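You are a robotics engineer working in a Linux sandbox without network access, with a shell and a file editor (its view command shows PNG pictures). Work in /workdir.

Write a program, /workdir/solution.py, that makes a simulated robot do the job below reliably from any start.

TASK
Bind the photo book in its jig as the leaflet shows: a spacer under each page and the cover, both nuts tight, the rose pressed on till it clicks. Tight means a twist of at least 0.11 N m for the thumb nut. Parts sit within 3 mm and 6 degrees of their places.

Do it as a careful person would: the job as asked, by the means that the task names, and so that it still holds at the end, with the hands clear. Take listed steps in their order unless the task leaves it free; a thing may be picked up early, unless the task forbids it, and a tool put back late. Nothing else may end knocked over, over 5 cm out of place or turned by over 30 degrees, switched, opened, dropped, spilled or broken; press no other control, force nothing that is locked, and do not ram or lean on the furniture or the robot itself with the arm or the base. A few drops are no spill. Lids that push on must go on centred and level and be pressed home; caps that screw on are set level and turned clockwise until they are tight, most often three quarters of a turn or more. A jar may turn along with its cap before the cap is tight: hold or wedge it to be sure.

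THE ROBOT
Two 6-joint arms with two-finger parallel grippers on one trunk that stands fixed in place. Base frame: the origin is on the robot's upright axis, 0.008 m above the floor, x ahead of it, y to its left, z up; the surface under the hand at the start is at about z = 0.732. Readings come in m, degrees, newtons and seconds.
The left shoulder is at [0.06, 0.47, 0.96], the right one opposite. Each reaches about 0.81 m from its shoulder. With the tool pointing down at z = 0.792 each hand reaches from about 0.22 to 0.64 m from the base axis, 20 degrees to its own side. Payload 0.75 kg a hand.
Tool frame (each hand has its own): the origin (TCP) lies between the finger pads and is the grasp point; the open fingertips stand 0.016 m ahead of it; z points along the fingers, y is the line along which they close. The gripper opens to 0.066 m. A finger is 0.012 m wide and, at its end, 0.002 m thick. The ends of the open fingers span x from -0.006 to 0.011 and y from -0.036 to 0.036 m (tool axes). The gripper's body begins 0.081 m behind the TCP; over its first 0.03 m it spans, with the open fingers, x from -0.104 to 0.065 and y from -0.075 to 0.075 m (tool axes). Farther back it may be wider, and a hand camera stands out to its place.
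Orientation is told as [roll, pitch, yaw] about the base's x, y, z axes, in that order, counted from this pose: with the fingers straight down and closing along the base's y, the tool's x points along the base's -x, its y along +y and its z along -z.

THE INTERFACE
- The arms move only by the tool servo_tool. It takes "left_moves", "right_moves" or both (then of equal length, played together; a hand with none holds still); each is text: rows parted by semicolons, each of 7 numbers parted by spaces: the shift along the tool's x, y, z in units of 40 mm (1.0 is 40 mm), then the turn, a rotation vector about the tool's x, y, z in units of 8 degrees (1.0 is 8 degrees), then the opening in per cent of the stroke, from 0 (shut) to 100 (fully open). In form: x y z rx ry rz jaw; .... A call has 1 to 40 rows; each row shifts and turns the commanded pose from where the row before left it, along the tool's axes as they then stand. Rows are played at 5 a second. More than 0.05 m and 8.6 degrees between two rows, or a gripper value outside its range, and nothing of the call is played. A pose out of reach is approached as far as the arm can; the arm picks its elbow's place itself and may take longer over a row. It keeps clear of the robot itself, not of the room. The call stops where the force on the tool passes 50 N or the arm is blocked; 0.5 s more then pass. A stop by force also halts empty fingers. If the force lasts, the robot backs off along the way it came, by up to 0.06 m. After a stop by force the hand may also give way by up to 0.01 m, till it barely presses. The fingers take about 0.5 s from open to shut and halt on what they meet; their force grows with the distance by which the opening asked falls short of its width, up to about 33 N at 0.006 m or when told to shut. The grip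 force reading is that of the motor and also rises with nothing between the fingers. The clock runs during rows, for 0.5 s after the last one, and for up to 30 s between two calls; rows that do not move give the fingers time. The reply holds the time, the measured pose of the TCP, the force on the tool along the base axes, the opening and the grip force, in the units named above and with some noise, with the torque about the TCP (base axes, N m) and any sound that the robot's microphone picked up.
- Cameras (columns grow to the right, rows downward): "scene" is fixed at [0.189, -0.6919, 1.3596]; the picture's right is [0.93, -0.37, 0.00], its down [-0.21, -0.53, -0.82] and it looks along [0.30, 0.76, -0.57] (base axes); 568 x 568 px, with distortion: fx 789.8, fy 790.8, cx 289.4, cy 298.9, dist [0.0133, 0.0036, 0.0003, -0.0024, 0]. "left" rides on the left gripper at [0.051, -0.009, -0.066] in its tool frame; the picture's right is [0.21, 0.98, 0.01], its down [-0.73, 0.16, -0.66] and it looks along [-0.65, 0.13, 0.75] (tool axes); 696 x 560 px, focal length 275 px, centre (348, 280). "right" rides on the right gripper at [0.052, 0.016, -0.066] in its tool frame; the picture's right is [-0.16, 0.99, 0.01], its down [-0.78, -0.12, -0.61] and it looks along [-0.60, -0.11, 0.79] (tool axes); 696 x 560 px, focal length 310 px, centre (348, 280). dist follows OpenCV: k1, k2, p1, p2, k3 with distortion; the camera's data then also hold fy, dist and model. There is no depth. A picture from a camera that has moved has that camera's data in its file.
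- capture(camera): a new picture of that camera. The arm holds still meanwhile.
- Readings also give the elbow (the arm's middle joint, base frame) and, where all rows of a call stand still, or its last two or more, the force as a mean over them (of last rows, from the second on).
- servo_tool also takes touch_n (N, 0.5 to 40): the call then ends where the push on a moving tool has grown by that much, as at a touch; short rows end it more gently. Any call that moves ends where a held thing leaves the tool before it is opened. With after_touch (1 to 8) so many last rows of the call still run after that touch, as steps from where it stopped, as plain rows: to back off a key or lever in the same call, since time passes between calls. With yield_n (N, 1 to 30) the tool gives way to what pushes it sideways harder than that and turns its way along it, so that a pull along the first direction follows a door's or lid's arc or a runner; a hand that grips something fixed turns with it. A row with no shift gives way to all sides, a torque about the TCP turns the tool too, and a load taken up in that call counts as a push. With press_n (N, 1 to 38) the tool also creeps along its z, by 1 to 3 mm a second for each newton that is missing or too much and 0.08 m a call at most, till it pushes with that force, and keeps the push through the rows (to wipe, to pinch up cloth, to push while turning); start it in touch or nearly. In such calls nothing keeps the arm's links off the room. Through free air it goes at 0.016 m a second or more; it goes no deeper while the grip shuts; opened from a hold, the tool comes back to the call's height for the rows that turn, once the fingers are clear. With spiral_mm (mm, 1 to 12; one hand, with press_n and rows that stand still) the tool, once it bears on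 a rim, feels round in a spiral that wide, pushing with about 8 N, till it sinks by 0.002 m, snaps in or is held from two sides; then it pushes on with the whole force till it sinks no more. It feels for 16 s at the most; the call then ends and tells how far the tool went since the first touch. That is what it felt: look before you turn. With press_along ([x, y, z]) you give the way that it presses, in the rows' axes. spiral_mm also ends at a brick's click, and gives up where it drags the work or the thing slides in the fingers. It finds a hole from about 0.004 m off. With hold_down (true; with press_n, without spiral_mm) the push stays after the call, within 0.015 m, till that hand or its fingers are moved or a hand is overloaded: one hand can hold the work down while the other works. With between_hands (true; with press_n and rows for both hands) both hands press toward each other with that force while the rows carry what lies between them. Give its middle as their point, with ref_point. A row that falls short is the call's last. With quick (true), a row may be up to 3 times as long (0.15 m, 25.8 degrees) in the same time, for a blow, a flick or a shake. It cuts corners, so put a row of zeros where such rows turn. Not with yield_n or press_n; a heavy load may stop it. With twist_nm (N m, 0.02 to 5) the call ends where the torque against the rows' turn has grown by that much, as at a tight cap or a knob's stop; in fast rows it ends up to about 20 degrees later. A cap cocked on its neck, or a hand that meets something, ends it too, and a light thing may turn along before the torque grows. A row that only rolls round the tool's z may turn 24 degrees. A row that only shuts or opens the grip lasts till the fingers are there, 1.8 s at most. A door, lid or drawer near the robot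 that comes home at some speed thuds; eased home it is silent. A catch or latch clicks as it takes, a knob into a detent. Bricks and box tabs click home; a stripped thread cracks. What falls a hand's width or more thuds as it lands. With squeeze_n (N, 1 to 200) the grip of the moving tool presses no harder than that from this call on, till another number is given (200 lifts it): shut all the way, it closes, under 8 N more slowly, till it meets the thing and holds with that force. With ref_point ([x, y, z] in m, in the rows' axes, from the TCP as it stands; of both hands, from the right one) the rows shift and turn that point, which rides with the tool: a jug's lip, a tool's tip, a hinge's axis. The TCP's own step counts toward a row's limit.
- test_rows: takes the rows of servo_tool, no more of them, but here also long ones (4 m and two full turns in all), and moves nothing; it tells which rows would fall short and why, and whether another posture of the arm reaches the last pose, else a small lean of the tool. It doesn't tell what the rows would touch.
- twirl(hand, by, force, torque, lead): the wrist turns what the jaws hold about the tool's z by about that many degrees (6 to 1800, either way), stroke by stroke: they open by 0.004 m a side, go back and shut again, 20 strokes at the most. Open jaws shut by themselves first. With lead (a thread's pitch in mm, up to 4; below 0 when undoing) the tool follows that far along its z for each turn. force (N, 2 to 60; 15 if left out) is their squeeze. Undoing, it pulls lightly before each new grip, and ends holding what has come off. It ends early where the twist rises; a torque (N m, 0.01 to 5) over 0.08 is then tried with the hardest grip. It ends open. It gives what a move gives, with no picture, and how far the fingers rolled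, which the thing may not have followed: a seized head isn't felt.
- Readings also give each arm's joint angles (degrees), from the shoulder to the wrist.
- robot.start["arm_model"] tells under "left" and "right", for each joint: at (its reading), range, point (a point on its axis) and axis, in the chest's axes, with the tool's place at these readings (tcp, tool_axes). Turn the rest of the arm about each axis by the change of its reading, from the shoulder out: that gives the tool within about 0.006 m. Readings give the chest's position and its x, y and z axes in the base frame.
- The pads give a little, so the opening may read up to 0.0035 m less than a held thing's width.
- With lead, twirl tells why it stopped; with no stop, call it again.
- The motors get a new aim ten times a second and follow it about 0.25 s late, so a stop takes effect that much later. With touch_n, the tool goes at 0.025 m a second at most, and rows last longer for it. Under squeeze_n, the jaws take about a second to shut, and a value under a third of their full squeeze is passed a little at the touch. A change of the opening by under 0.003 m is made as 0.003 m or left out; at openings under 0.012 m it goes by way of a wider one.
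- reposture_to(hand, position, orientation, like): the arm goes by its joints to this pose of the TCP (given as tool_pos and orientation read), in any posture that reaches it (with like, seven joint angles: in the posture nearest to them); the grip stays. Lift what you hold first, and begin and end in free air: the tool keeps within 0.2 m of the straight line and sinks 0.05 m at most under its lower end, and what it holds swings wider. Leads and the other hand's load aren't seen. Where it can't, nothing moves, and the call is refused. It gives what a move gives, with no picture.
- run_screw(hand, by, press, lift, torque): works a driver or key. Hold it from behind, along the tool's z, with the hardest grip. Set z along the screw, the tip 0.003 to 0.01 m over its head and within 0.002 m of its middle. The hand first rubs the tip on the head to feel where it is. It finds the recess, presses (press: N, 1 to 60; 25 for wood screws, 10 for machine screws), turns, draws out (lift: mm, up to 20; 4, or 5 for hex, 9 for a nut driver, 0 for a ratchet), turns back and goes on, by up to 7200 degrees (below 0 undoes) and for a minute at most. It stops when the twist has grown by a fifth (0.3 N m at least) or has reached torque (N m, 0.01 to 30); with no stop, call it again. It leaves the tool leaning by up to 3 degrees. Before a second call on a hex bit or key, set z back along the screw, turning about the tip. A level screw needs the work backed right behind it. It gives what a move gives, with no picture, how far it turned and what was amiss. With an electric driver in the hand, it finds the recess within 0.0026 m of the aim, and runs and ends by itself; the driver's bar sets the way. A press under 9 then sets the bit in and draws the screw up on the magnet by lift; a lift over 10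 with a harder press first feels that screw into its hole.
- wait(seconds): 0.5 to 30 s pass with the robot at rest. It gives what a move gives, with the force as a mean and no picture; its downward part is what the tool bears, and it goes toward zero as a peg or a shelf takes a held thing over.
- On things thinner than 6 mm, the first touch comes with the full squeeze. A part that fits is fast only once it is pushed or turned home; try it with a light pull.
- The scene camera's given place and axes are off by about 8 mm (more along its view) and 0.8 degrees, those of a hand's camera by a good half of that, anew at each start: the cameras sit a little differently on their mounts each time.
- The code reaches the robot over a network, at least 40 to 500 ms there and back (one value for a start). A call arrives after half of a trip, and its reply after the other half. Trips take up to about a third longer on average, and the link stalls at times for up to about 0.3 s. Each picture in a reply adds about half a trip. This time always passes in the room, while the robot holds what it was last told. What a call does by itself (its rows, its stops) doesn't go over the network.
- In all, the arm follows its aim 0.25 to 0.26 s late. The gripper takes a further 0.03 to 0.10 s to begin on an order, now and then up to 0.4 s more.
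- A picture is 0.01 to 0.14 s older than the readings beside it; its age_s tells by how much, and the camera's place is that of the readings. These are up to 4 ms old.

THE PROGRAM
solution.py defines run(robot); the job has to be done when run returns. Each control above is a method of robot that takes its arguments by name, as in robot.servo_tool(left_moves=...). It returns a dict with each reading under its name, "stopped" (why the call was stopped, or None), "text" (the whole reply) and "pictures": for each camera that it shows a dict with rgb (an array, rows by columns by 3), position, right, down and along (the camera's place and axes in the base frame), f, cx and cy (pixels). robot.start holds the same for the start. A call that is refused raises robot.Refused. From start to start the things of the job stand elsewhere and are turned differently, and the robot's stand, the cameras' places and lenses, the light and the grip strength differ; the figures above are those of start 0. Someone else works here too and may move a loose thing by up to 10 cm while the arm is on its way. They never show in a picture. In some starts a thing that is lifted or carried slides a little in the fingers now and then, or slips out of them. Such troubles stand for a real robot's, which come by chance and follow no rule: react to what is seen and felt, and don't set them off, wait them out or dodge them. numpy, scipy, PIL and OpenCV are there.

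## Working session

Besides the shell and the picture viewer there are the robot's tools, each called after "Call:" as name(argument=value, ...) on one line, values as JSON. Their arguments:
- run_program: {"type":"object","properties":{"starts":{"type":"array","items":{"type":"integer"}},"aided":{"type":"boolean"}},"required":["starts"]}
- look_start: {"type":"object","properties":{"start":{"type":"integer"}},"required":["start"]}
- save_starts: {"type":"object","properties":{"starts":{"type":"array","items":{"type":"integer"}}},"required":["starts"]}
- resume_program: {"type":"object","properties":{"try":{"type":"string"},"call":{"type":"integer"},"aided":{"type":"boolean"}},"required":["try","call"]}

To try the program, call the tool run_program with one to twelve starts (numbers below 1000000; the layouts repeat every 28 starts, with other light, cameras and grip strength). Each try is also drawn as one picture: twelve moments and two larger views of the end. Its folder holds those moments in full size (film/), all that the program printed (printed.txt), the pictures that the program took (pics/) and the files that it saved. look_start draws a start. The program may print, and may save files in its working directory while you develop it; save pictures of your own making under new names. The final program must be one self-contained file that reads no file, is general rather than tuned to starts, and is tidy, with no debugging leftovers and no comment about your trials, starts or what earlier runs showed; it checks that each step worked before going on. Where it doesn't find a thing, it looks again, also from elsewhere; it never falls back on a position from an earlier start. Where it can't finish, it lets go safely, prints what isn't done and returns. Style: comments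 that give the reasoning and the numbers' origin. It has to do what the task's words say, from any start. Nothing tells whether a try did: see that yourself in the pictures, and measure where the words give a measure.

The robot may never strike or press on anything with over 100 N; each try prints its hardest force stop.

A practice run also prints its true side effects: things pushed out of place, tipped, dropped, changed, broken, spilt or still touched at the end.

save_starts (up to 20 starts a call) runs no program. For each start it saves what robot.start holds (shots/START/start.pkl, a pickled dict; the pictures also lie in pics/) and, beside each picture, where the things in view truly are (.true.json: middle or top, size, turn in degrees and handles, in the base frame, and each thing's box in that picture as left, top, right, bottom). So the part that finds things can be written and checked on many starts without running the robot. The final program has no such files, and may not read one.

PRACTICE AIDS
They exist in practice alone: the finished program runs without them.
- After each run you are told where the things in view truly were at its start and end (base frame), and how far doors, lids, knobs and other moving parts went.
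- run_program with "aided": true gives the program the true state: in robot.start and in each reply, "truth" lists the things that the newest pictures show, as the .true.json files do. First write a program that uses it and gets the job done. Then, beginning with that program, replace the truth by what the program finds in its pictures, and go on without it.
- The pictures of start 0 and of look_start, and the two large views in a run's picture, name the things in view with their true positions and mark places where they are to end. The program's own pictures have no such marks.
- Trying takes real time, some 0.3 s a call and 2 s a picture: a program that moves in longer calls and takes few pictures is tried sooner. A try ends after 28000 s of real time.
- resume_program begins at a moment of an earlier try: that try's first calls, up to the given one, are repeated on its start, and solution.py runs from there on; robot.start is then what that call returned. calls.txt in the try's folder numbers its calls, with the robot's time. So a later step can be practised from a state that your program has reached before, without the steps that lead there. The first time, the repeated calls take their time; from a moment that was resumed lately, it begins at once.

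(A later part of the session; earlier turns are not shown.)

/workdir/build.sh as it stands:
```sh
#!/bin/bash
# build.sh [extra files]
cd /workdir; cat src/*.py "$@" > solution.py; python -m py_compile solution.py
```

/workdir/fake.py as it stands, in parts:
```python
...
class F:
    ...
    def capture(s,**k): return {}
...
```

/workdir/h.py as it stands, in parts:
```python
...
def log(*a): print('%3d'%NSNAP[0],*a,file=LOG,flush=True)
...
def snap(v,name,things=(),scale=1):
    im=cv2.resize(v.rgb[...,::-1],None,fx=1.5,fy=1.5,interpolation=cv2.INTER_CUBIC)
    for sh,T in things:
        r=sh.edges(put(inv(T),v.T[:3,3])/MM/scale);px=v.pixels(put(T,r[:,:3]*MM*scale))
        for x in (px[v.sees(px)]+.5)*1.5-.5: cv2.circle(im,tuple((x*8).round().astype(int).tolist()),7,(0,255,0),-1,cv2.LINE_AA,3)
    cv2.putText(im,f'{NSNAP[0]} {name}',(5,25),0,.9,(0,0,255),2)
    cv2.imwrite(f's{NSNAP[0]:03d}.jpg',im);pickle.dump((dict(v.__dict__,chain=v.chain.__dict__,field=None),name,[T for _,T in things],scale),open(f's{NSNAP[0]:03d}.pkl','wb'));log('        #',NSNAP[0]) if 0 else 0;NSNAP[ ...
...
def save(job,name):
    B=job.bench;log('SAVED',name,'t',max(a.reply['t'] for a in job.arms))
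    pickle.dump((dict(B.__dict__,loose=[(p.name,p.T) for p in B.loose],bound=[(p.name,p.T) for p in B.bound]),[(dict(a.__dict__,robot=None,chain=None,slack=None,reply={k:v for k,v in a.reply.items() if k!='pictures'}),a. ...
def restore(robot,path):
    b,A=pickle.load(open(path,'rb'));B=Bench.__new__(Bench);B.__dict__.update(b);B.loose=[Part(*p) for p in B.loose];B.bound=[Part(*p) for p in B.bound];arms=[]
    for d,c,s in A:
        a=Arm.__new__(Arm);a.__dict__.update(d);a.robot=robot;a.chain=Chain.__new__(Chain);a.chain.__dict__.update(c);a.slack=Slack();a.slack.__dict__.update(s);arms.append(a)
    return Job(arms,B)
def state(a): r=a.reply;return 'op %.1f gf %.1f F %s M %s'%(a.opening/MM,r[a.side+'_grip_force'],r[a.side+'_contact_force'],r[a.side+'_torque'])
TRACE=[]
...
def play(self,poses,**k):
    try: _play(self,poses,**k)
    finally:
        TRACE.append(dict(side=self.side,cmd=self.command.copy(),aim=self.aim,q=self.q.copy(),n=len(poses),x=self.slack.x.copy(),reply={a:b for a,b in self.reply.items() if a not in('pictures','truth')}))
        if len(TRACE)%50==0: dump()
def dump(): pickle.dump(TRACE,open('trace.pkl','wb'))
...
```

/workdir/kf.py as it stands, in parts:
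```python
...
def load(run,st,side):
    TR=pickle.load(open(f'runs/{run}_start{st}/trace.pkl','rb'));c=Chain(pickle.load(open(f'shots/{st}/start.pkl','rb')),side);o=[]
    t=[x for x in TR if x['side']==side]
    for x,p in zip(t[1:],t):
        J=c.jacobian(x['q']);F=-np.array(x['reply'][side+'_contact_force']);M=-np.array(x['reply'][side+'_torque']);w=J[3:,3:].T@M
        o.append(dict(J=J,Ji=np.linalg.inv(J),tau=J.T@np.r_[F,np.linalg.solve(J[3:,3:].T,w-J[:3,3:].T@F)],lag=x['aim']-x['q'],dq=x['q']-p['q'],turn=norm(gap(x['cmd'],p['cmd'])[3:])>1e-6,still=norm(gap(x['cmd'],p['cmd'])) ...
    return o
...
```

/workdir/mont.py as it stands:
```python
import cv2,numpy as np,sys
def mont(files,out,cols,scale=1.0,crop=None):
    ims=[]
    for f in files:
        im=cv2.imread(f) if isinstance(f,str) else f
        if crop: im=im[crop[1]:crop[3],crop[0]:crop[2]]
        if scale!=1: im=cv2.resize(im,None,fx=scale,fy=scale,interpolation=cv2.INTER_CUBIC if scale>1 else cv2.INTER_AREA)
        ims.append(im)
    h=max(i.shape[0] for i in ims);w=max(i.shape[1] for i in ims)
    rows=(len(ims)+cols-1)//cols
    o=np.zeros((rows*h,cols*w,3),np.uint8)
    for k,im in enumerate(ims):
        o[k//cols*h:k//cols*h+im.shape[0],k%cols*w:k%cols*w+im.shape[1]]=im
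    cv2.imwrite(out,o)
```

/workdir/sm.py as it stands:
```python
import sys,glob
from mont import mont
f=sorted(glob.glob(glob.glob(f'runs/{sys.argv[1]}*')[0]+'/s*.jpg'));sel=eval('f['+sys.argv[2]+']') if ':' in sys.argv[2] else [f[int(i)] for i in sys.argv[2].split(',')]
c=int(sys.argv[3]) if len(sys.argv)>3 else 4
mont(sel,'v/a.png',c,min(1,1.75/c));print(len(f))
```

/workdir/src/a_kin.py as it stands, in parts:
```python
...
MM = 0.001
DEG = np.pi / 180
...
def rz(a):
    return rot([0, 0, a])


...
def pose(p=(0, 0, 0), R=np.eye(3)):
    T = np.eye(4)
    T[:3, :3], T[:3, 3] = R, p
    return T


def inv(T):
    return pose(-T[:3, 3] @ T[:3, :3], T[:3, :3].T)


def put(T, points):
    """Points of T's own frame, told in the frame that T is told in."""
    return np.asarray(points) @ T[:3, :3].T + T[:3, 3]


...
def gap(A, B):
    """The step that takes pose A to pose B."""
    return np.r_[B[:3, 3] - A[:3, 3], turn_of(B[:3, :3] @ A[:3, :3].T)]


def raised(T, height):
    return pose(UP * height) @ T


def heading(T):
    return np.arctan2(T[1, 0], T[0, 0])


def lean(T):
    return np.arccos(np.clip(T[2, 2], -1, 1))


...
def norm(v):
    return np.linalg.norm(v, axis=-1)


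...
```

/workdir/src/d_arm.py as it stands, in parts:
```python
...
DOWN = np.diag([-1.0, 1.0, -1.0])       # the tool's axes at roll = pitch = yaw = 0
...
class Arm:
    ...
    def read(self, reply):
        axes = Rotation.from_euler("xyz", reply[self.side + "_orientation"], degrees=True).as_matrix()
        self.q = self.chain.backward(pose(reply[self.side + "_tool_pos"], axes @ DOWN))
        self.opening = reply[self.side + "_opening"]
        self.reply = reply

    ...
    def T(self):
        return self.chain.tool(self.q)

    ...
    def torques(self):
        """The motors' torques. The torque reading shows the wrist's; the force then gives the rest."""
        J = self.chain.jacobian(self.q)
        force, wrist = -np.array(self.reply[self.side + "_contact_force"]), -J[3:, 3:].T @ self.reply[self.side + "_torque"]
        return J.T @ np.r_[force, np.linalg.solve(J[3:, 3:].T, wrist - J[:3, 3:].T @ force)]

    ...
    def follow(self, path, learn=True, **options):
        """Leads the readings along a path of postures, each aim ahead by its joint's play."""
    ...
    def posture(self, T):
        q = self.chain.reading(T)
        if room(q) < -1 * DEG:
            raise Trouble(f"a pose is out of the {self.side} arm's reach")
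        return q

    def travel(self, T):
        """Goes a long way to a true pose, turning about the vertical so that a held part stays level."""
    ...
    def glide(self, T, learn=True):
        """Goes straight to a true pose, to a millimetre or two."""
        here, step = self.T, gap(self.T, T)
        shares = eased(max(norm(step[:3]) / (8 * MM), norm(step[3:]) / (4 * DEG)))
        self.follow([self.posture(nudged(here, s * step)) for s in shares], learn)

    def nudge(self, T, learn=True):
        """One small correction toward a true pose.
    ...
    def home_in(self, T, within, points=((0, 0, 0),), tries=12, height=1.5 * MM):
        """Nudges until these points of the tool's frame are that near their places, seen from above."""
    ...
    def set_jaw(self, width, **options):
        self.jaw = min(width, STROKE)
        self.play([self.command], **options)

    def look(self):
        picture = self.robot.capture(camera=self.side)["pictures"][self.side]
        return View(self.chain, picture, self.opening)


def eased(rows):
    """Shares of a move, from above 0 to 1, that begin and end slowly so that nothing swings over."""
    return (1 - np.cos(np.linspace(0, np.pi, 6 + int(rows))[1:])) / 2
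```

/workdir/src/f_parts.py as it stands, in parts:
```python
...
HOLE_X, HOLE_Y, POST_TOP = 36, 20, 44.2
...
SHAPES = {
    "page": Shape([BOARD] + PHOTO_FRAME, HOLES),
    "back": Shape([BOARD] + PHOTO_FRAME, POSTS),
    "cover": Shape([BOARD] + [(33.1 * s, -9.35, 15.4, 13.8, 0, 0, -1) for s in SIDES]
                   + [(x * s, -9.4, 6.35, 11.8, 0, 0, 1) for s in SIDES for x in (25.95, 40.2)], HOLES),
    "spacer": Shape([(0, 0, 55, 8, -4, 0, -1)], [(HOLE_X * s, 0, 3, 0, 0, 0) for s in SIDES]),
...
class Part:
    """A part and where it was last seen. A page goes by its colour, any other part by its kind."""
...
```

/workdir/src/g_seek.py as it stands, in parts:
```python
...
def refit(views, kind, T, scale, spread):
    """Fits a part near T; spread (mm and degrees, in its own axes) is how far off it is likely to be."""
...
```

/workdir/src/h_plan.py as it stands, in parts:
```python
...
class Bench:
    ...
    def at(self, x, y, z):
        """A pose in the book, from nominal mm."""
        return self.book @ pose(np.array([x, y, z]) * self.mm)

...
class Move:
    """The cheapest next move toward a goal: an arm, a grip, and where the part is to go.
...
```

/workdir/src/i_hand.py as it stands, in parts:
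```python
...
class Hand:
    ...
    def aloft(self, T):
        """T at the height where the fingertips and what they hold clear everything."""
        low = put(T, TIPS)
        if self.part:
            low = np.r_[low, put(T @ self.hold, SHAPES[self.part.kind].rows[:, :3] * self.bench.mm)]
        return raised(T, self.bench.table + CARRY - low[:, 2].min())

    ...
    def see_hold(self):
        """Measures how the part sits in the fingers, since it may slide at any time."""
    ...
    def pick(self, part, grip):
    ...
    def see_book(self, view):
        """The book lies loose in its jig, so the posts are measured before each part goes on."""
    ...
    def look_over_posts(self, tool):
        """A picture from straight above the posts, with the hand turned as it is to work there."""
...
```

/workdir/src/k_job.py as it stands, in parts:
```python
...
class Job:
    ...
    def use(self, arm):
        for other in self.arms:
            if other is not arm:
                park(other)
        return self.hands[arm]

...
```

```bash
cd /workdir && sed -n '/^ 30 blue/,/^ 52/p' runs/021_start14/log.txt | cut -c1-150; ls runs/021_start4 | grep -v '^s[0-9]' ; ls v | head -50
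```

```text
 30 blue right cost 0.0  [ 422.48 -188.01  748.8 ] tilt 20 u 14 t 216.1
 30     book [ 0.18  0.12  0.07 -0.    0.01 -0.  ] q0.83 [ 0.18  0.12 -0.  ] q0.00 0.01
 31     see blue True [-0.24  0.15 -0.01  0.47  0.12  0.02] q0.86
 32     see blue True [-0.16 -0.08 -0.01  0.1  -0.14 -0.03] q0.90
 33       home 3 [-0.67  0.9  -1.43  0.09  0.15  0.11]
 33       home 2 [0.81 0.99 0.28 0.02 0.43 0.11]
 33     shut op 54.3 gf 33.3 F [-7.6, -4.1, 2.4] M [0.11, -0.04, -0.12]
 33     hold [ 0.13  0.33 -0.01  0.24 -0.42  0.3 ] q0.93 op54.3
 34     hold [-0.02 -0.03 -0.01  0.05 -0.09 -0.01] q0.91 op54.3
 35       home 5 [-0.13  0.03 -0.37 -0.36 -0.08  0.44]
 35       in 2.5 [ 0.97  0.31 -0.88 -0.37 -0.27  0.67]
 35       in 5.5 [ 2.48  0.99 -1.19  0.01 -0.67  0.42]
 35     hold [-0.02 -0.   -0.03 -0.03  0.08 -0.01] q0.92 op54.3
 36     MISSED
 36     hold [ 0.02  0.01  0.03 -0.   -0.09  0.  ] q0.91 op54.3
 37       home 1 [-0.12  0.34  1.03 -0.19 -0.1   0.13]
 37       in 2.5 [ 1.27  1.12 -0.77 -0.19 -0.2   0.39]
 37       in 5.5 [ 2.78  0.99 -1.29  0.28 -0.6   0.05]
 37     hold [-0.01 -0.01 -0.07 -0.27  0.11 -0.  ] q0.91 op54.3
 38     MISSED
 38     hold [ 0.02 -0.01  0.01  0.04  0.03 -0.01] q0.93 op54.3
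 39     book [-0.07  0.51 -0.26 -0.01  0.    0.22] q0.89 [-0.11  0.38  0.11] q0.33 0.13
 40     hold [-0.01  0.02  0.01 -0.08 -0.1   0.02] q0.91 op54.3
 41       home 1 [-0.21  0.2  -0.4   0.16 -0.57 -0.27]
 41       in 2.5 [-0.22  0.18 -0.5   0.16 -0.57 -0.27]
 41       in 5.5 [ 3.18  0.09 -0.2   0.26 -0.57 -0.57]
 41     hold [-0.   -0.02 -0.03 -0.16  0.06 -0.01] q0.91 op54.3
 42     MISSED
 42     hold [ 0.    0.02 -0.   -0.08 -0.06  0.01] q0.91 op54.3
 43       home 3 [-0.4   0.26  0.03  0.22 -0.58 -0.08]
 43       in 2.5 [ 1.11  1.01 -0.78  0.98 -1.19 -0.31]
 43       in 5.5 [ 5.53  0.39 -0.89  1.75 -1.79 -0.55]
 43     hold [-0.03  0.03 -0.3  -1.78  0.17 -0.03] q0.92 op54.3
 44     MISSED
 44     hold [ 0.    0.01  0.   -0.02 -0.05 -0.  ] q0.90 op54.3
 45       home 3 [ 0.24  0.1   0.91  0.34 -0.21 -0.15]
 45       in 2.5 [ 0.23 -0.23 -0.19  0.54 -0.32 -0.1 ]
 45       in 5.5 [ 2.33 -0.03 -0.19  0.64 -0.32 -0.2 ]
 45     hold [-0.    0.    0.   -0.03  0.04  0.02] q0.90 op54.3
 46     MISSED
 46     hold [ 0.01 -0.03 -0.    0.07 -0.   -0.03] q0.92 op54.3
 47     book [ 0.67 -0.42  0.02 -0.    0.    0.25] q0.87 [ 0.61 -0.63  0.08] q0.29 0.12
 48     hold [-0.    0.03  0.   -0.08 -0.06  0.04] q0.90 op54.3
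 49       home 2 [ 0.4   0.06  0.21 -0.08  0.07  0.01]
 49       in 2.5 [-0.22 -0.79 -3.    0.11 -0.13  0.02]
 49       in 5.5 [ 0.17 -0.29 -5.79 -0.17  0.26 -0.02]
 49     hold [ 0.01 -0.    0.03  0.   -0.03 -0.  ] q0.90 op54.3
 50       lower [ 0.21  0.34  0.94  0.1  -0.17 -0.1 ]
 50       lower [ 0.21  0.34  0.94  0.1  -0.17 -0.1 ]
 50       lower [ 0.21  0.34  0.94  0.1  -0.17 -0.1 ]
 50       lower [-0.21 -1.25  0.65 -0.08  0.12  0.11]
 50     seated [-0.51 -1.38  0.09  0.08  0.42  0.07] q0.85
 51     book [-0.51 -1.37  0.12  0.01  0.01  0.07] q0.85 [ 0.02 -1.08 -0.09] q0.77 1.38
 52 spacer left cost 0.0  [329.31 115.91 739.34] tilt 20 u -14 t 142.9
calls.txt
film
film.png
log.txt
pics
printed.txt
solution.py
stack.pkl
trace.pkl
a.png
b.png
p0.png
p1.png
p10.png
p11.png
p12.png
p13.png
p14.png
p15.png
p16.png
p17.png
p2.png
p3.png
p4.png
p5.png
p6.png
p7.png
p8.png
p9.png
```

View /workdir/start0/pics/000_scene.png

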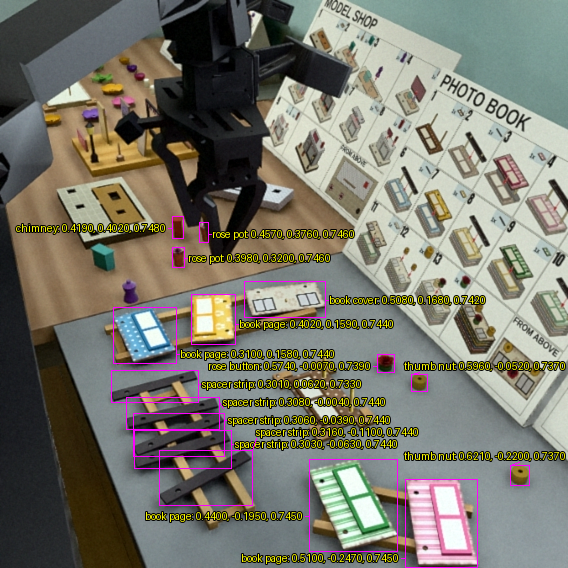

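```bash
cd /workdir && cat > e10.py <<'EOF'
def tr(a,name='nut'):
    return [(t['name'],np.round(np.array(t.get('middle',t.get('top')))*1000,1).tolist(),t.get('turn')) for t in a.get('truth',[]) if name in t['name']]
def run(robot):
    job=restore(robot,'/workdir/runs/021_start4/stack.pkl');B=job.bench
    log([(p.name,p.T[:3,3]/MM) for p in B.loose],B.book[:3,3]/MM,heading(B.book)/DEG,B.scale)
    goal=B.at(HOLE_X,HOLE_Y,B.height+12)
    moves=[Move(B,job.arms,p,goal,job.dice) for p in B.loose if p.name=='nut'];m=min(moves,key=lambda m:m.cost)
    log(m.arm.side,m.cost,m.stop,180-lean(m.grip)/DEG,m.grip[:3,3]/MM)
    h=job.use(m.arm);a=m.arm
    h.see_book(h.look_over_posts(m.to@m.twin@m.grip))
    h.pick(m.part,m.grip);h.hold=h.hold@inv(m.twin)
    r=robot.capture(camera=a.side);log(r.get('truth'))
    goal=B.at(HOLE_X,HOLE_Y,POST_TOP+12)
    def tool(z): return raised(goal,z*MM)@inv(h.hold)
    a.travel(h.aloft(tool(0)));a.glide(tool(7));h.see_hold()
    a.home_in(tool(2.5),.5*MM,put(h.hold,[[0,0,-12*MM]]))
    save(job,'above');pickle.dump((h.hold,m.part.T,a.side),open('hold.pkl','wb'));log('calls',len(TRACE))
    for d in (2,4,6,8,10):
        a.nudge(tool(-d),learn=False);log(d,gap(tool(0),a.T)/U,state(a),a.reply['text'][-200:])
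        if a.T[2,3]>tool(2-d)[2,3]: break
    h.see_hold()
    r=robot.capture(camera='scene');log(r.get('truth'))
    r=robot.twirl(hand=a.side,by=360,lead=1.0);a.read(r);log(r['text']);log(gap(tool(0),a.T)/U)
    snap(a.look(),'after')
    r=robot.capture(camera=a.side);log(r.get('truth'))
    dump()
EOF
./build.sh h.py e10.py; tail -3 runs/021_start4/calls.txt
```

```text
329 508.2 s servo_tool
330 508.2 s capture
331 508.4 s capture
```

Call:
resume_program(try="021_start4", call=331, aided=true)

```text
start 4: the program ran to its end; ended at 599 s after 28 calls; force stops 0; side effects: the hand isn't clear of flip cover; picture: runs/022_start4/film.png
truly, at the start (base frame, m): spacer strip middle [0.308, 0.045, 0.745], turned 1.0 degrees; book page middle [0.523, 0.164, 0.746], turned -97.0 degrees; spacer strip middle [0.322, 0.013, 0.745], turned 10.0 degrees; book page middle [0.323, -0.237, 0.747], turned -89.0 degrees; spacer strip middle [0.308, -0.063, 0.745], turned -2.0 degrees; book page middle [0.427, 0.182, 0.746], turned 83.0 degrees; spacer strip middle [0.313, -0.102, 0.745], turned 2.0 degrees; book page middle [0.338, 0.197, 0.746], turned -110.0 degrees; spacer strip middle [0.311, -0.144, 0.745], turned 21.0 degrees; book cover middle [0.423, -0.217, 0.747], turned 83.0 degrees; thumb nut middle [0.24, -0.212, 0.739], turned -65.0 degrees; thumb nut middle [0.502, -0.09, 0.739], turned 144.0 degrees; rose button middle [0.553, -0.118, 0.741], turned -178.0 degrees; lace reel middle [0.46, -0.388, 0.741], turned 65.0 degrees; pink mailer left inner wall middle [0.302, -0.416, 0.734], turned to -0.0 degrees (shut 90.0, open 0.0); pink mailer left wall top middle [0.312, -0.447, 0.734], turned to -0.0 degrees (shut 90.0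, open 0.0)
truly, at the end (base frame, m): spacer strip middle [0.456, -0.03, 0.751], turned 92.0 degrees; book page middle [0.436, -0.03, 0.743], turned -88.0 degrees; spacer strip middle [0.456, -0.03, 0.765], turned 92.0 degrees; book page middle [0.437, -0.03, 0.75], turned -88.0 degrees; spacer strip middle [0.456, -0.03, 0.744], turned -88.0 degrees; book page middle [0.436, -0.031, 0.756], turned -88.0 degrees; spacer strip middle [0.456, -0.031, 0.758], turned -88.0 degrees; book page middle [0.436, -0.03, 0.763], turned -88.0 degrees; spacer strip middle [0.456, -0.03, 0.738], turned -88.0 degrees; book cover middle [0.436, -0.031, 0.77], turned -88.0 degrees; thumb nut middle [0.24, -0.212, 0.739], turned -65.0 degrees; thumb nut middle [0.457, -0.065, 0.779], turned -163.0 degrees; rose button middle [0.553, -0.118, 0.741], turned -178.0 degrees; book back board middle [0.437, -0.031, 0.756], turned -88.0 degrees; board rest middle [0.31, -0.042, 0.738], turned 1.0 degrees; board rest middle [0.372, -0.222, 0.738], turned -75.0 degrees
truly, parts that move: pink mailer left inner wall turns from 90 (shut) to 0 (open) degrees: -0 at the start, -0 to -0 on the way, -0 at the end; pink mailer left wall top turns from 90 (shut) to 0 (open) degrees: -0 at the start, -0 to -0 on the way, -0 at the end
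```

```bash
cd /workdir && cat runs/022_start4/log.txt | cut -c1-900; tail -12 runs/022_start4/calls.txt; python3 sm.py 022 0: 4
```

```text
  0 [('nut', array([502.89, -87.77, 742.79])), ('nut', array([ 240.09, -209.89,  742.79])), ('rose', array([ 553.03, -115.36,  746.68]))] [436.94 -28.46 733.91] -87.49094831590232 0.9728063620949104
  0 right 0.22222222222222232 False 5.0 [-3.3   1.37  6.56]
  0     book [-0.39 -0.42  0.18  0.03  0.02 -0.2 ] q0.96 [-0.27 -0.3  -0.01] q0.72 0.94
  1     see nut True [ 0.25 -0.33  0.07  0.19 -0.17 -0.  ] q0.93
  2     see nut True [ 0.1   0.02  0.36 -0.    0.06  0.  ] q0.95
  3       home 2 [ 0.19  0.28  0.17  0.35 -0.58  0.28]
  3       home 2 [ 0.67  0.54  0.49  0.03 -0.33  0.32]
  3     shut op 16.8 gf 33.2 F [-11.8, -11.4, 2.4] M [0.1, -0.16, 0.01]
  3     hold [ 0.29 -0.14  0.33 -0.03  0.22 -0.  ] q0.84 op16.8
  4 [{'name': 'spacer strip', 'centre': [0.456, -0.029, 0.751], 'size': [0.107, 0.016, 0.004], 'yaw': 92.0, 'tilt': 0, 'foot_top_z': [0.749, 0.753]}, {'name': 'book page', 'centre': [0.436, -0.03, 0.743], 'size': [0.107, 0.056, 0.007], 'yaw': -88.0, 'tilt': 0, 'foot_top_z': [0.739, 0.746]}, {'name': 'spacer strip', 'centre': [0.456, -0.029, 0.765], 'size': [0.107, 0.016, 0.004], 'yaw': 92.0, 'tilt': 0, 'foot_top_z': [0.763, 0.767]}, {'name': 'book page', 'centre': [0.437, -0.03, 0.75], 'size': [0.107, 0.056, 0.007], 'yaw': -88.0, 'tilt': 0, 'foot_top_z': [0.746, 0.753]}, {'name': 'spacer strip', 'centre': [0.456, -0.029, 0.744], 'size': [0.107, 0.016, 0.004], 'yaw': -88.0, 'tilt': 0, 'foot_top_z': [0.742, 0.746]}, {'name': 'book page', 'centre': [0.436, -0.031, 0.756], 'size': [0.107, 0.056, 0.007], 'yaw': -88.0, 'tilt': 0, 'foot_top_z': [0.753, 0.76]}, {'name': 'spacer strip', 'centre':
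  4     hold [ 0.04  0.09 -0.02  0.   -0.1  -0.  ] q0.96 op16.8
  5       home 2 [ 0.16 -0.3   0.31 -0.33  0.36 -0.16]
  5 SAVED above t 549.6
  5 calls 13
  5 2 [ 0.33  0.05 -1.48  0.06 -0.05 -0.24] op 16.0 gf 33.1 F [7.5, 7.7, 1.6] M [-0.22, 0.23, 0.04] ght_elbow: [0.254, -0.2791, 1.0981]
right joints allow a turn about the tool's z of: [40.0, -300.0]
chest position: [0.0001, -0.0, 0.96]
chest axes: [[1.0, 0.0, 0.0], [0.0, 1.0, 0.0], [0.0, 0.0, 1.0]]
  5 4 [ 0.33  0.05 -1.68  0.06 -0.05 -0.24] op 16.0 gf 32.3 F [-9.2, -8.6, 4.5] M [-0.25, 0.18, 0.03] ght_elbow: [0.254, -0.2791, 1.0981]
right joints allow a turn about the tool's z of: [40.0, -300.0]
chest position: [0.0001, -0.0, 0.96]
chest axes: [[1.0, 0.0, 0.0], [0.0, 1.0, 0.0], [0.0, 0.0, 1.0]]
  5     hold [-0.06 -0.02 -0.14  0.15 -0.03 -0.  ] q0.96 op16.0
  6 [{'name': 'spacer strip', 'centre': [0.456, -0.029, 0.751], 'size': [0.107, 0.016, 0.004], 'yaw': 92.0, 'tilt': 0, 'foot_top_z': [0.749, 0.753]}, {'name': 'book page', 'centre': [0.436, -0.03, 0.743], 'size': [0.107, 0.056, 0.007], 'yaw': -88.0, 'tilt': 0, 'foot_top_z': [0.739, 0.746]}, {'name': 'spacer strip', 'centre': [0.456, -0.03, 0.765], 'size': [0.107, 0.016, 0.004], 'yaw': 92.0, 'tilt': 0, 'foot_top_z': [0.763, 0.767]}, {'name': 'book page', 'centre': [0.437, -0.03, 0.75], 'size': [0.107, 0.056, 0.007], 'yaw': -88.0, 'tilt': 0, 'foot_top_z': [0.746, 0.753]}, {'name': 'spacer strip', 'centre': [0.456, -0.029, 0.744], 'size': [0.107, 0.016, 0.004], 'yaw': -88.0, 'tilt': 0, 'foot_top_z': [0.742, 0.746]}, {'name': 'book page', 'centre': [0.436, -0.031, 0.756], 'size': [0.107, 0.056, 0.007], 'yaw': -88.0, 'tilt': 0, 'foot_top_z': [0.753, 0.76]}, {'name': 'spacer strip', 'centre': 
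  6 t: 598.9
left_tool_pos: [0.2972, 0.4478, 1.0012]
left_orientation: [-1.7, -1.3, -1.1]
left_contact_force: [-0.7, -0.5, 1.6]
left_mean force: [-0.07, -0.26, 1.73]
left_torque: [0.11, 0.27, 0.01]
left_opening: 0.0656
left_grip_force: 0.1
left_joint angles: [4.0, -22.7, 0.0, 124.0, 1.7, 77.3, 2.4]
left_elbow: [-0.0002, 0.474, 1.26]
right_tool_pos: [0.4639, -0.0679, 0.8013]
right_orientation: [3.9, 1.2, -28.1]
right_contact_force: [8.8, 8.5, 1.1]
right_mean force: [9.0, 8.64, 0.77]
right_torque: [-0.17, 0.31, -0.04]
right_opening: 0.0
right_grip_force: 16.1
right_joint angles: [44.0, 52.4, 0.0, 56.2, 2.6, 68.2, 71.3]
right_elbow: [0.257, -0.28, 1.0961]
chest position: [0.0001, -0.0, 0.96]
chest axes: [[1.0, 0.0, 0.0], [0.0, 1.0, 0.0], [0.0, 0.0, 1.0]]
fingers rolled: 60.0
strokes: 1
stopped: the grip shut on nothing
  6 [ 6.64 -0.08  4.49  0.97 -5.95 59.72]
  7 [{'name': 'spacer strip', 'centre': [0.456, -0.03, 0.751], 'size': [0.107, 0.016, 0.004], 'yaw': 92.0, 'tilt': 0, 'foot_top_z': [0.749, 0.753]}, {'name': 'book page', 'centre': [0.436, -0.03, 0.743], 'size': [0.107, 0.056, 0.007], 'yaw': -88.0, 'tilt': 0, 'foot_top_z': [0.739, 0.746]}, {'name': 'spacer strip', 'centre': [0.456, -0.03, 0.765], 'size': [0.107, 0.016, 0.004], 'yaw': 92.0, 'tilt': 0, 'foot_top_z': [0.763, 0.767]}, {'name': 'book page', 'centre': [0.437, -0.03, 0.75], 'size': [0.107, 0.056, 0.007], 'yaw': -88.0, 'tilt': 0, 'foot_top_z': [0.746, 0.753]}, {'name': 'spacer strip', 'centre': [0.456, -0.03, 0.744], 'size': [0.107, 0.016, 0.004], 'yaw': -88.0, 'tilt': 0, 'foot_top_z': [0.742, 0.746]}, {'name': 'book page', 'centre': [0.436, -0.031, 0.756], 'size': [0.107, 0.056, 0.007], 'yaw': -88.0, 'tilt': 0, 'foot_top_z': [0.753, 0.76]}, {'name': 'spacer strip', 'centre': [0
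348 545.8 s servo_tool
349 547.6 s servo_tool
350 547.6 s capture
351 548.6 s servo_tool
352 549.6 s servo_tool
353 550.5 s servo_tool
354 551.5 s servo_tool
355 551.5 s capture
356 551.6 s capture
357 598.9 s twirl
358 599.0 s capture
359 599.1 s capture
7
```

View /workdir/v/a.png

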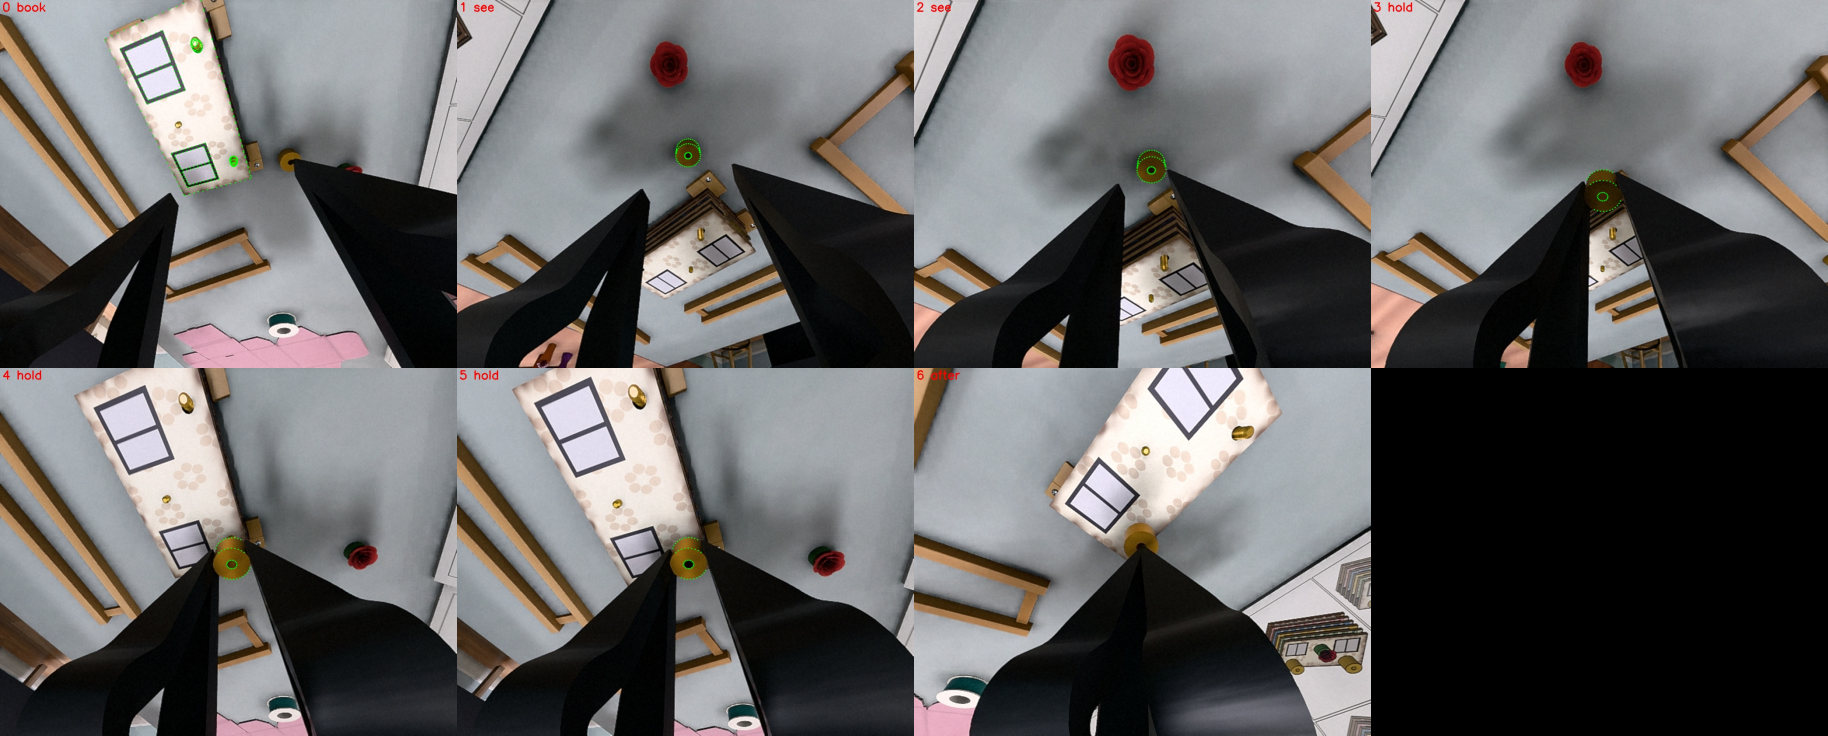

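```bash
cd /workdir && python3 - <<'EOF'
for l in open('runs/022_start4/log.txt'):
    if "{'name'" in l:
        for t in eval(l[4:]):
            if any(k in t['name'] for k in('nut','cover','rose','back')): print(l[:3],t)
EOF
python3 - <<'EOF'
import pickle
T=pickle.load(open('/workdir/runs/022_start4/trace.pkl','rb'))
print(T[-1]['reply']['text'])
EOF
```

```text
  4 {'name': 'book cover', 'centre': [0.436, -0.031, 0.77], 'size': [0.107, 0.056, 0.008], 'yaw': -88.0, 'tilt': 0, 'foot_top_z': [0.767, 0.774]}
  4 {'name': 'thumb nut', 'centre': [0.24, -0.212, 0.739], 'size': [0.018, 0.018, 0.012], 'yaw': -65.0, 'tilt': 0, 'foot_top_z': [0.733, 0.744]}
  4 {'name': 'thumb nut', 'centre': [0.501, -0.091, 0.793], 'size': [0.018, 0.018, 0.012], 'yaw': 143.0, 'tilt': 1, 'foot_top_z': [0.787, 0.799]}
  4 {'name': 'rose button', 'centre': [0.553, -0.118, 0.741], 'size': [0.023, 0.022, 0.016], 'yaw': -178.0, 'tilt': 0, 'foot_top_z': [0.733, 0.748]}
  4 {'name': 'book back board', 'centre': [0.437, -0.03, 0.756], 'size': [0.107, 0.056, 0.046], 'yaw': -88.0, 'tilt': 0, 'foot_top_z': [0.733, 0.778]}
  6 {'name': 'book cover', 'centre': [0.436, -0.031, 0.77], 'size': [0.107, 0.056, 0.008], 'yaw': -88.0, 'tilt': 0, 'foot_top_z': [0.767, 0.774]}
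  6 {'name': 'thumb nut', 'centre': [0.24, -0.212, 0.739], 'size': [0.018, 0.018, 0.012], 'yaw': -65.0, 'tilt': 0, 'foot_top_z': [0.733, 0.744]}
  6 {'name': 'thumb nut', 'centre': [0.457, -0.065, 0.782], 'size': [0.018, 0.018, 0.012], 'yaw': -112.0, 'tilt': 0, 'foot_top_z': [0.777, 0.788]}
  6 {'name': 'rose button', 'centre': [0.553, -0.118, 0.741], 'size': [0.023, 0.022, 0.016], 'yaw': -178.0, 'tilt': 0, 'foot_top_z': [0.733, 0.748]}
  6 {'name': 'book back board', 'centre': [0.437, -0.031, 0.756], 'size': [0.107, 0.056, 0.046], 'yaw': -88.0, 'tilt': 0, 'foot_top_z': [0.733, 0.778]}
  7 {'name': 'book cover', 'centre': [0.436, -0.031, 0.77], 'size': [0.107, 0.056, 0.008], 'yaw': -88.0, 'tilt': 0, 'foot_top_z': [0.767, 0.774]}
  7 {'name': 'thumb nut', 'centre': [0.24, -0.212, 0.739], 'size': [0.018, 0.018, 0.012], 'yaw': -65.0, 'tilt': 0, 'foot_top_z': [0.733, 0.744]}
  7 {'name': 'thumb nut', 'centre': [0.457, -0.065, 0.779], 'size': [0.018, 0.018, 0.012], 'yaw': -163.0, 'tilt': 0, 'foot_top_z': [0.773, 0.785]}
  7 {'name': 'rose button', 'centre': [0.553, -0.118, 0.741], 'size': [0.023, 0.022, 0.016], 'yaw': -178.0, 'tilt': 0, 'foot_top_z': [0.733, 0.748]}
  7 {'name': 'book back board', 'centre': [0.437, -0.031, 0.756], 'size': [0.107, 0.056, 0.046], 'yaw': -88.0, 'tilt': 0, 'foot_top_z': [0.733, 0.778]}
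t: 551.5
left_tool_pos: [0.2973, 0.4478, 1.0012]
left_orientation: [-1.7, -1.3, -1.2]
left_contact_force: [8.2, -0.8, 1.8]
left_torque: [0.1, -0.15, -0.02]
left_opening: 0.0656
left_grip_force: 0.0
left_joint angles: [4.0, -22.6, 0.0, 124.0, 1.7, 77.3, 2.4]
left_elbow: [-0.0002, 0.474, 1.26]
right_tool_pos: [0.4575, -0.0678, 0.795]
right_orientation: [0.8, 3.8, -88.3]
right_contact_force: [-9.2, -8.6, 4.5]
right_torque: [-0.25, 0.18, 0.03]
right_opening: 0.016
right_grip_force: 32.3
right_joint angles: [44.5, 51.9, 0.0, 58.3, 2.5, 66.5, 131.9]
right_elbow: [0.254, -0.2791, 1.0981]
right joints allow a turn about the tool's z of: [40.0, -300.0]
chest position: [0.0001, -0.0, 0.96]
chest axes: [[1.0, 0.0, 0.0], [0.0, 1.0, 0.0], [0.0, 0.0, 1.0]]
```

View /workdir/runs/022_start4/film.png

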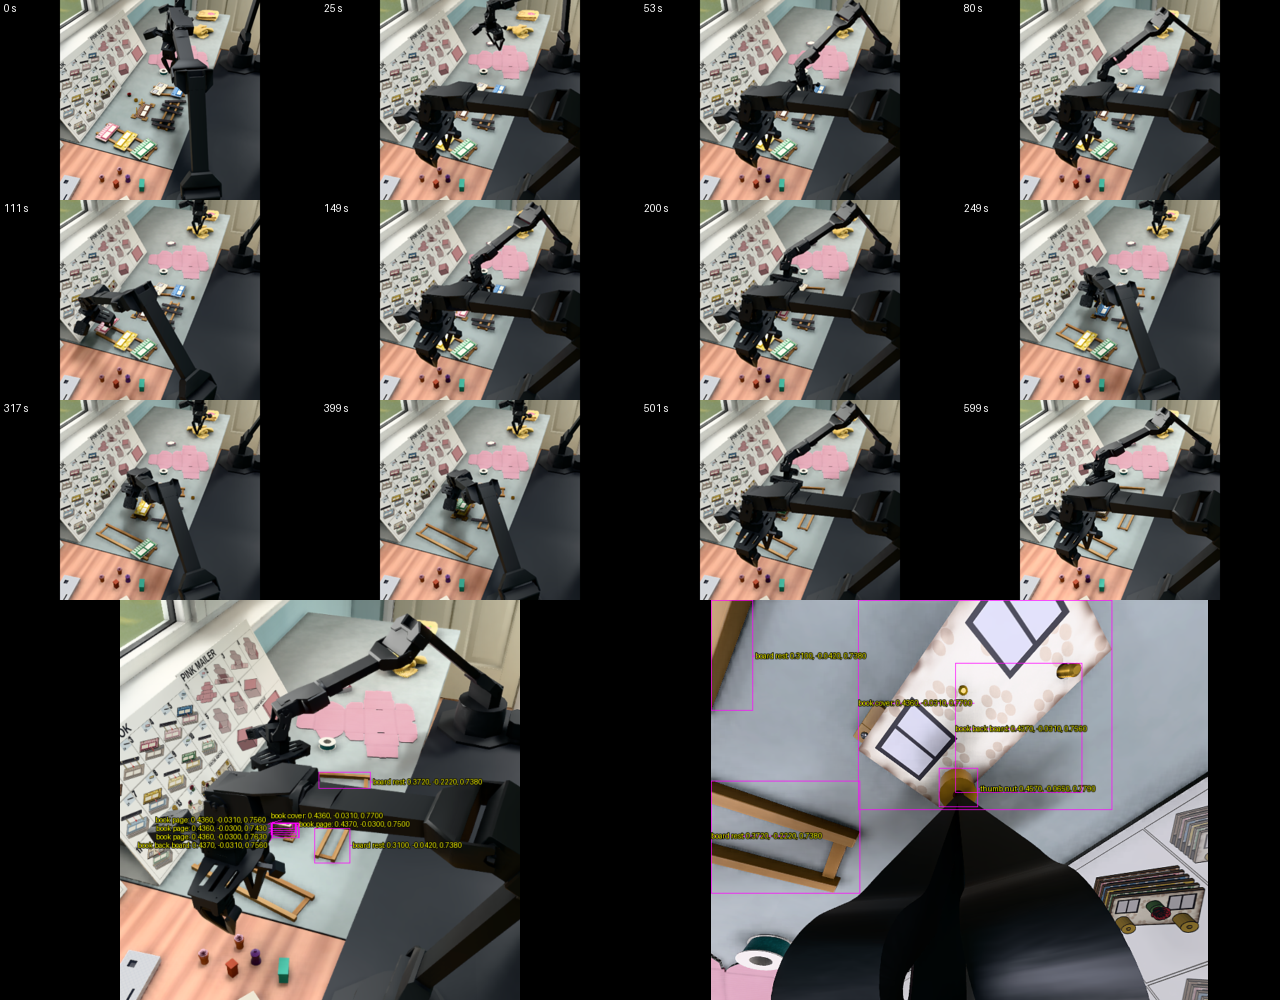

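```bash
cd /workdir && cat >> h.py <<'EOF'
def truth(robot,side,name,near):
    r=robot.capture(camera=side);t=[t for t in r.get('truth',[]) if name in t['name']]
    if not t: return None
    t=min(t,key=lambda t:norm(np.array(t['centre'])-near));return t['centre'],t['yaw'],t['tilt'],t['foot_top_z']
def extra(r):
    return [l for l in r['text'].split('\n') if not l.startswith(('t:','left','right','chest'))]
EOF
cat > e10.py <<'EOF'
def run(robot):
    job=restore(robot,'/workdir/runs/022_start4/above.pkl');B=job.bench
    hold,T,side=pickle.load(open('/workdir/runs/022_start4/hold.pkl','rb'))
    a=job.arms[0];h=job.hands[a];h.hold=hold;h.part=Part('nut',T)
    goal=B.at(HOLE_X,HOLE_Y,POST_TOP+12)
    def tool(z): return raised(goal,z*MM)@inv(h.hold)
    def tell(s): log(s,'nut-goal',(put(a.T,h.hold[:3,3])-goal[:3,3])/MM,'roll %.3f'%a.torques()[5],state(a),extra(a.reply),truth(robot,side,'nut',goal[:3,3]))
    for d in (2,4):
        a.nudge(tool(-d),learn=False);tell(d)
    a.set_jaw(26*MM);tell('open')
    a.play([a.command]*3);tell('wait')
    v=a.look();f=refit([v],'nut',raised(goal,-3*MM),B.scale,[1,1,3,1,1,1]);log(gap(goal,f.T)/U,f.quality);snap(v,'nut',[(SHAPES['nut'],f.T)],B.scale)
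    N=pose(f.T[:3,3]);G=pose([0,0,(16.2-9)*MM],DOWN);h.hold=inv(G)
    yaw=heading(a.T@inv(G))
    def arc(y0,y1,**k):
        a.follow([a.posture(N@pose(R=rz(y0+(y1-y0)*s))@G) for s in eased(abs(y1-y0)/(6*DEG))],**k)
    for k in range(12):
        a.set_jaw(26*MM)
        arc(yaw,yaw+150*DEG);a.home_in(N@pose(R=rz(yaw+150*DEG))@G,.7*MM,[h.hold[:3,3]]);
        v=a.look();f=refit([v],'nut',N,B.scale,[1,1,1,1,1,1]);log(gap(goal,f.T)/U,f.quality);snap(v,'nut',[(SHAPES['nut'],f.T)],B.scale)
        a.set_jaw(0,squeeze_n=10);tell('shut')
        arc(yaw+150*DEG,yaw,learn=False);tell('turned')
        N=pose([*N[:2,3],f.T[2,3]])
    dump()
EOF
./build.sh h.py e10.py
```

```text
(no output)
```

Call:
resume_program(try="022_start4", call=352, aided=true)

```text
start 4: the program ran to its end; ended at 782 s after 125 calls; force stops 0; side effects: flip nut is still touched; picture: runs/023_start4/film.png
truly, at the start (base frame, m): spacer strip middle [0.308, 0.045, 0.745], turned 1.0 degrees; book page middle [0.523, 0.164, 0.746], turned -97.0 degrees; spacer strip middle [0.322, 0.013, 0.745], turned 10.0 degrees; book page middle [0.323, -0.237, 0.747], turned -89.0 degrees; spacer strip middle [0.308, -0.063, 0.745], turned -2.0 degrees; book page middle [0.427, 0.182, 0.746], turned 83.0 degrees; spacer strip middle [0.313, -0.102, 0.745], turned 2.0 degrees; book page middle [0.338, 0.197, 0.746], turned -110.0 degrees; spacer strip middle [0.311, -0.144, 0.745], turned 21.0 degrees; book cover middle [0.423, -0.217, 0.747], turned 83.0 degrees; thumb nut middle [0.24, -0.212, 0.739], turned -65.0 degrees; thumb nut middle [0.502, -0.09, 0.739], turned 144.0 degrees; rose button middle [0.553, -0.118, 0.741], turned -178.0 degrees; lace reel middle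 [0.46, -0.388, 0.741], turned 65.0 degrees; pink mailer left inner wall middle [0.302, -0.416, 0.734], turned to -0.0 degrees (shut 90.0, open 0.0); pink mailer left wall top middle [0.312, -0.447, 0.734], turned to -0.0 degrees (shut 90.0, open 0.0)
truly, at the end (base frame, m): book page middle [0.437, -0.03, 0.744], turned -89.0 degrees; spacer strip middle [0.457, -0.029, 0.766], turned 92.0 degrees; book page middle [0.437, -0.03, 0.75], turned -89.0 degrees; book page middle [0.437, -0.031, 0.757], turned -88.0 degrees; book page middle [0.437, -0.03, 0.764], turned -88.0 degrees; book cover middle [0.437, -0.03, 0.771], turned -88.0 degrees; thumb nut middle [0.457, -0.064, 0.777], turned 11.0 degrees; rose button middle [0.553, -0.118, 0.741], turned -178.0 degrees; book back board middle [0.437, -0.03, 0.756], turned -88.0 degrees; board rest middle [0.31, -0.042, 0.738], turned 1.0 degrees; board rest middle [0.372, -0.222, 0.738], turned -75.0 degrees; board rest middle [0.429, 0.179, 0.738], turned -102.0 degrees; chimney middle [0.363, 0.391, 0.748], turned -114.0 degrees; shop counter middle [0.277, 0.362, 0.748], turned -70.0 degrees; book leaflet middle [0.708, 0.05, 0.865], turned -88.0 degrees; shop base middle [0.313, 0.529, 0.74], turned -125.0 degrees
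truly, parts that move: pink mailer left inner wall turns from 90 (shut) to 0 (open) degrees: -0 at the start, -0 to -0 on the way, -0 at the end; pink mailer left wall top turns from 90 (shut) to 0 (open) degrees: -0 at the start, -0 to -0 on the way, -0 at the end
```

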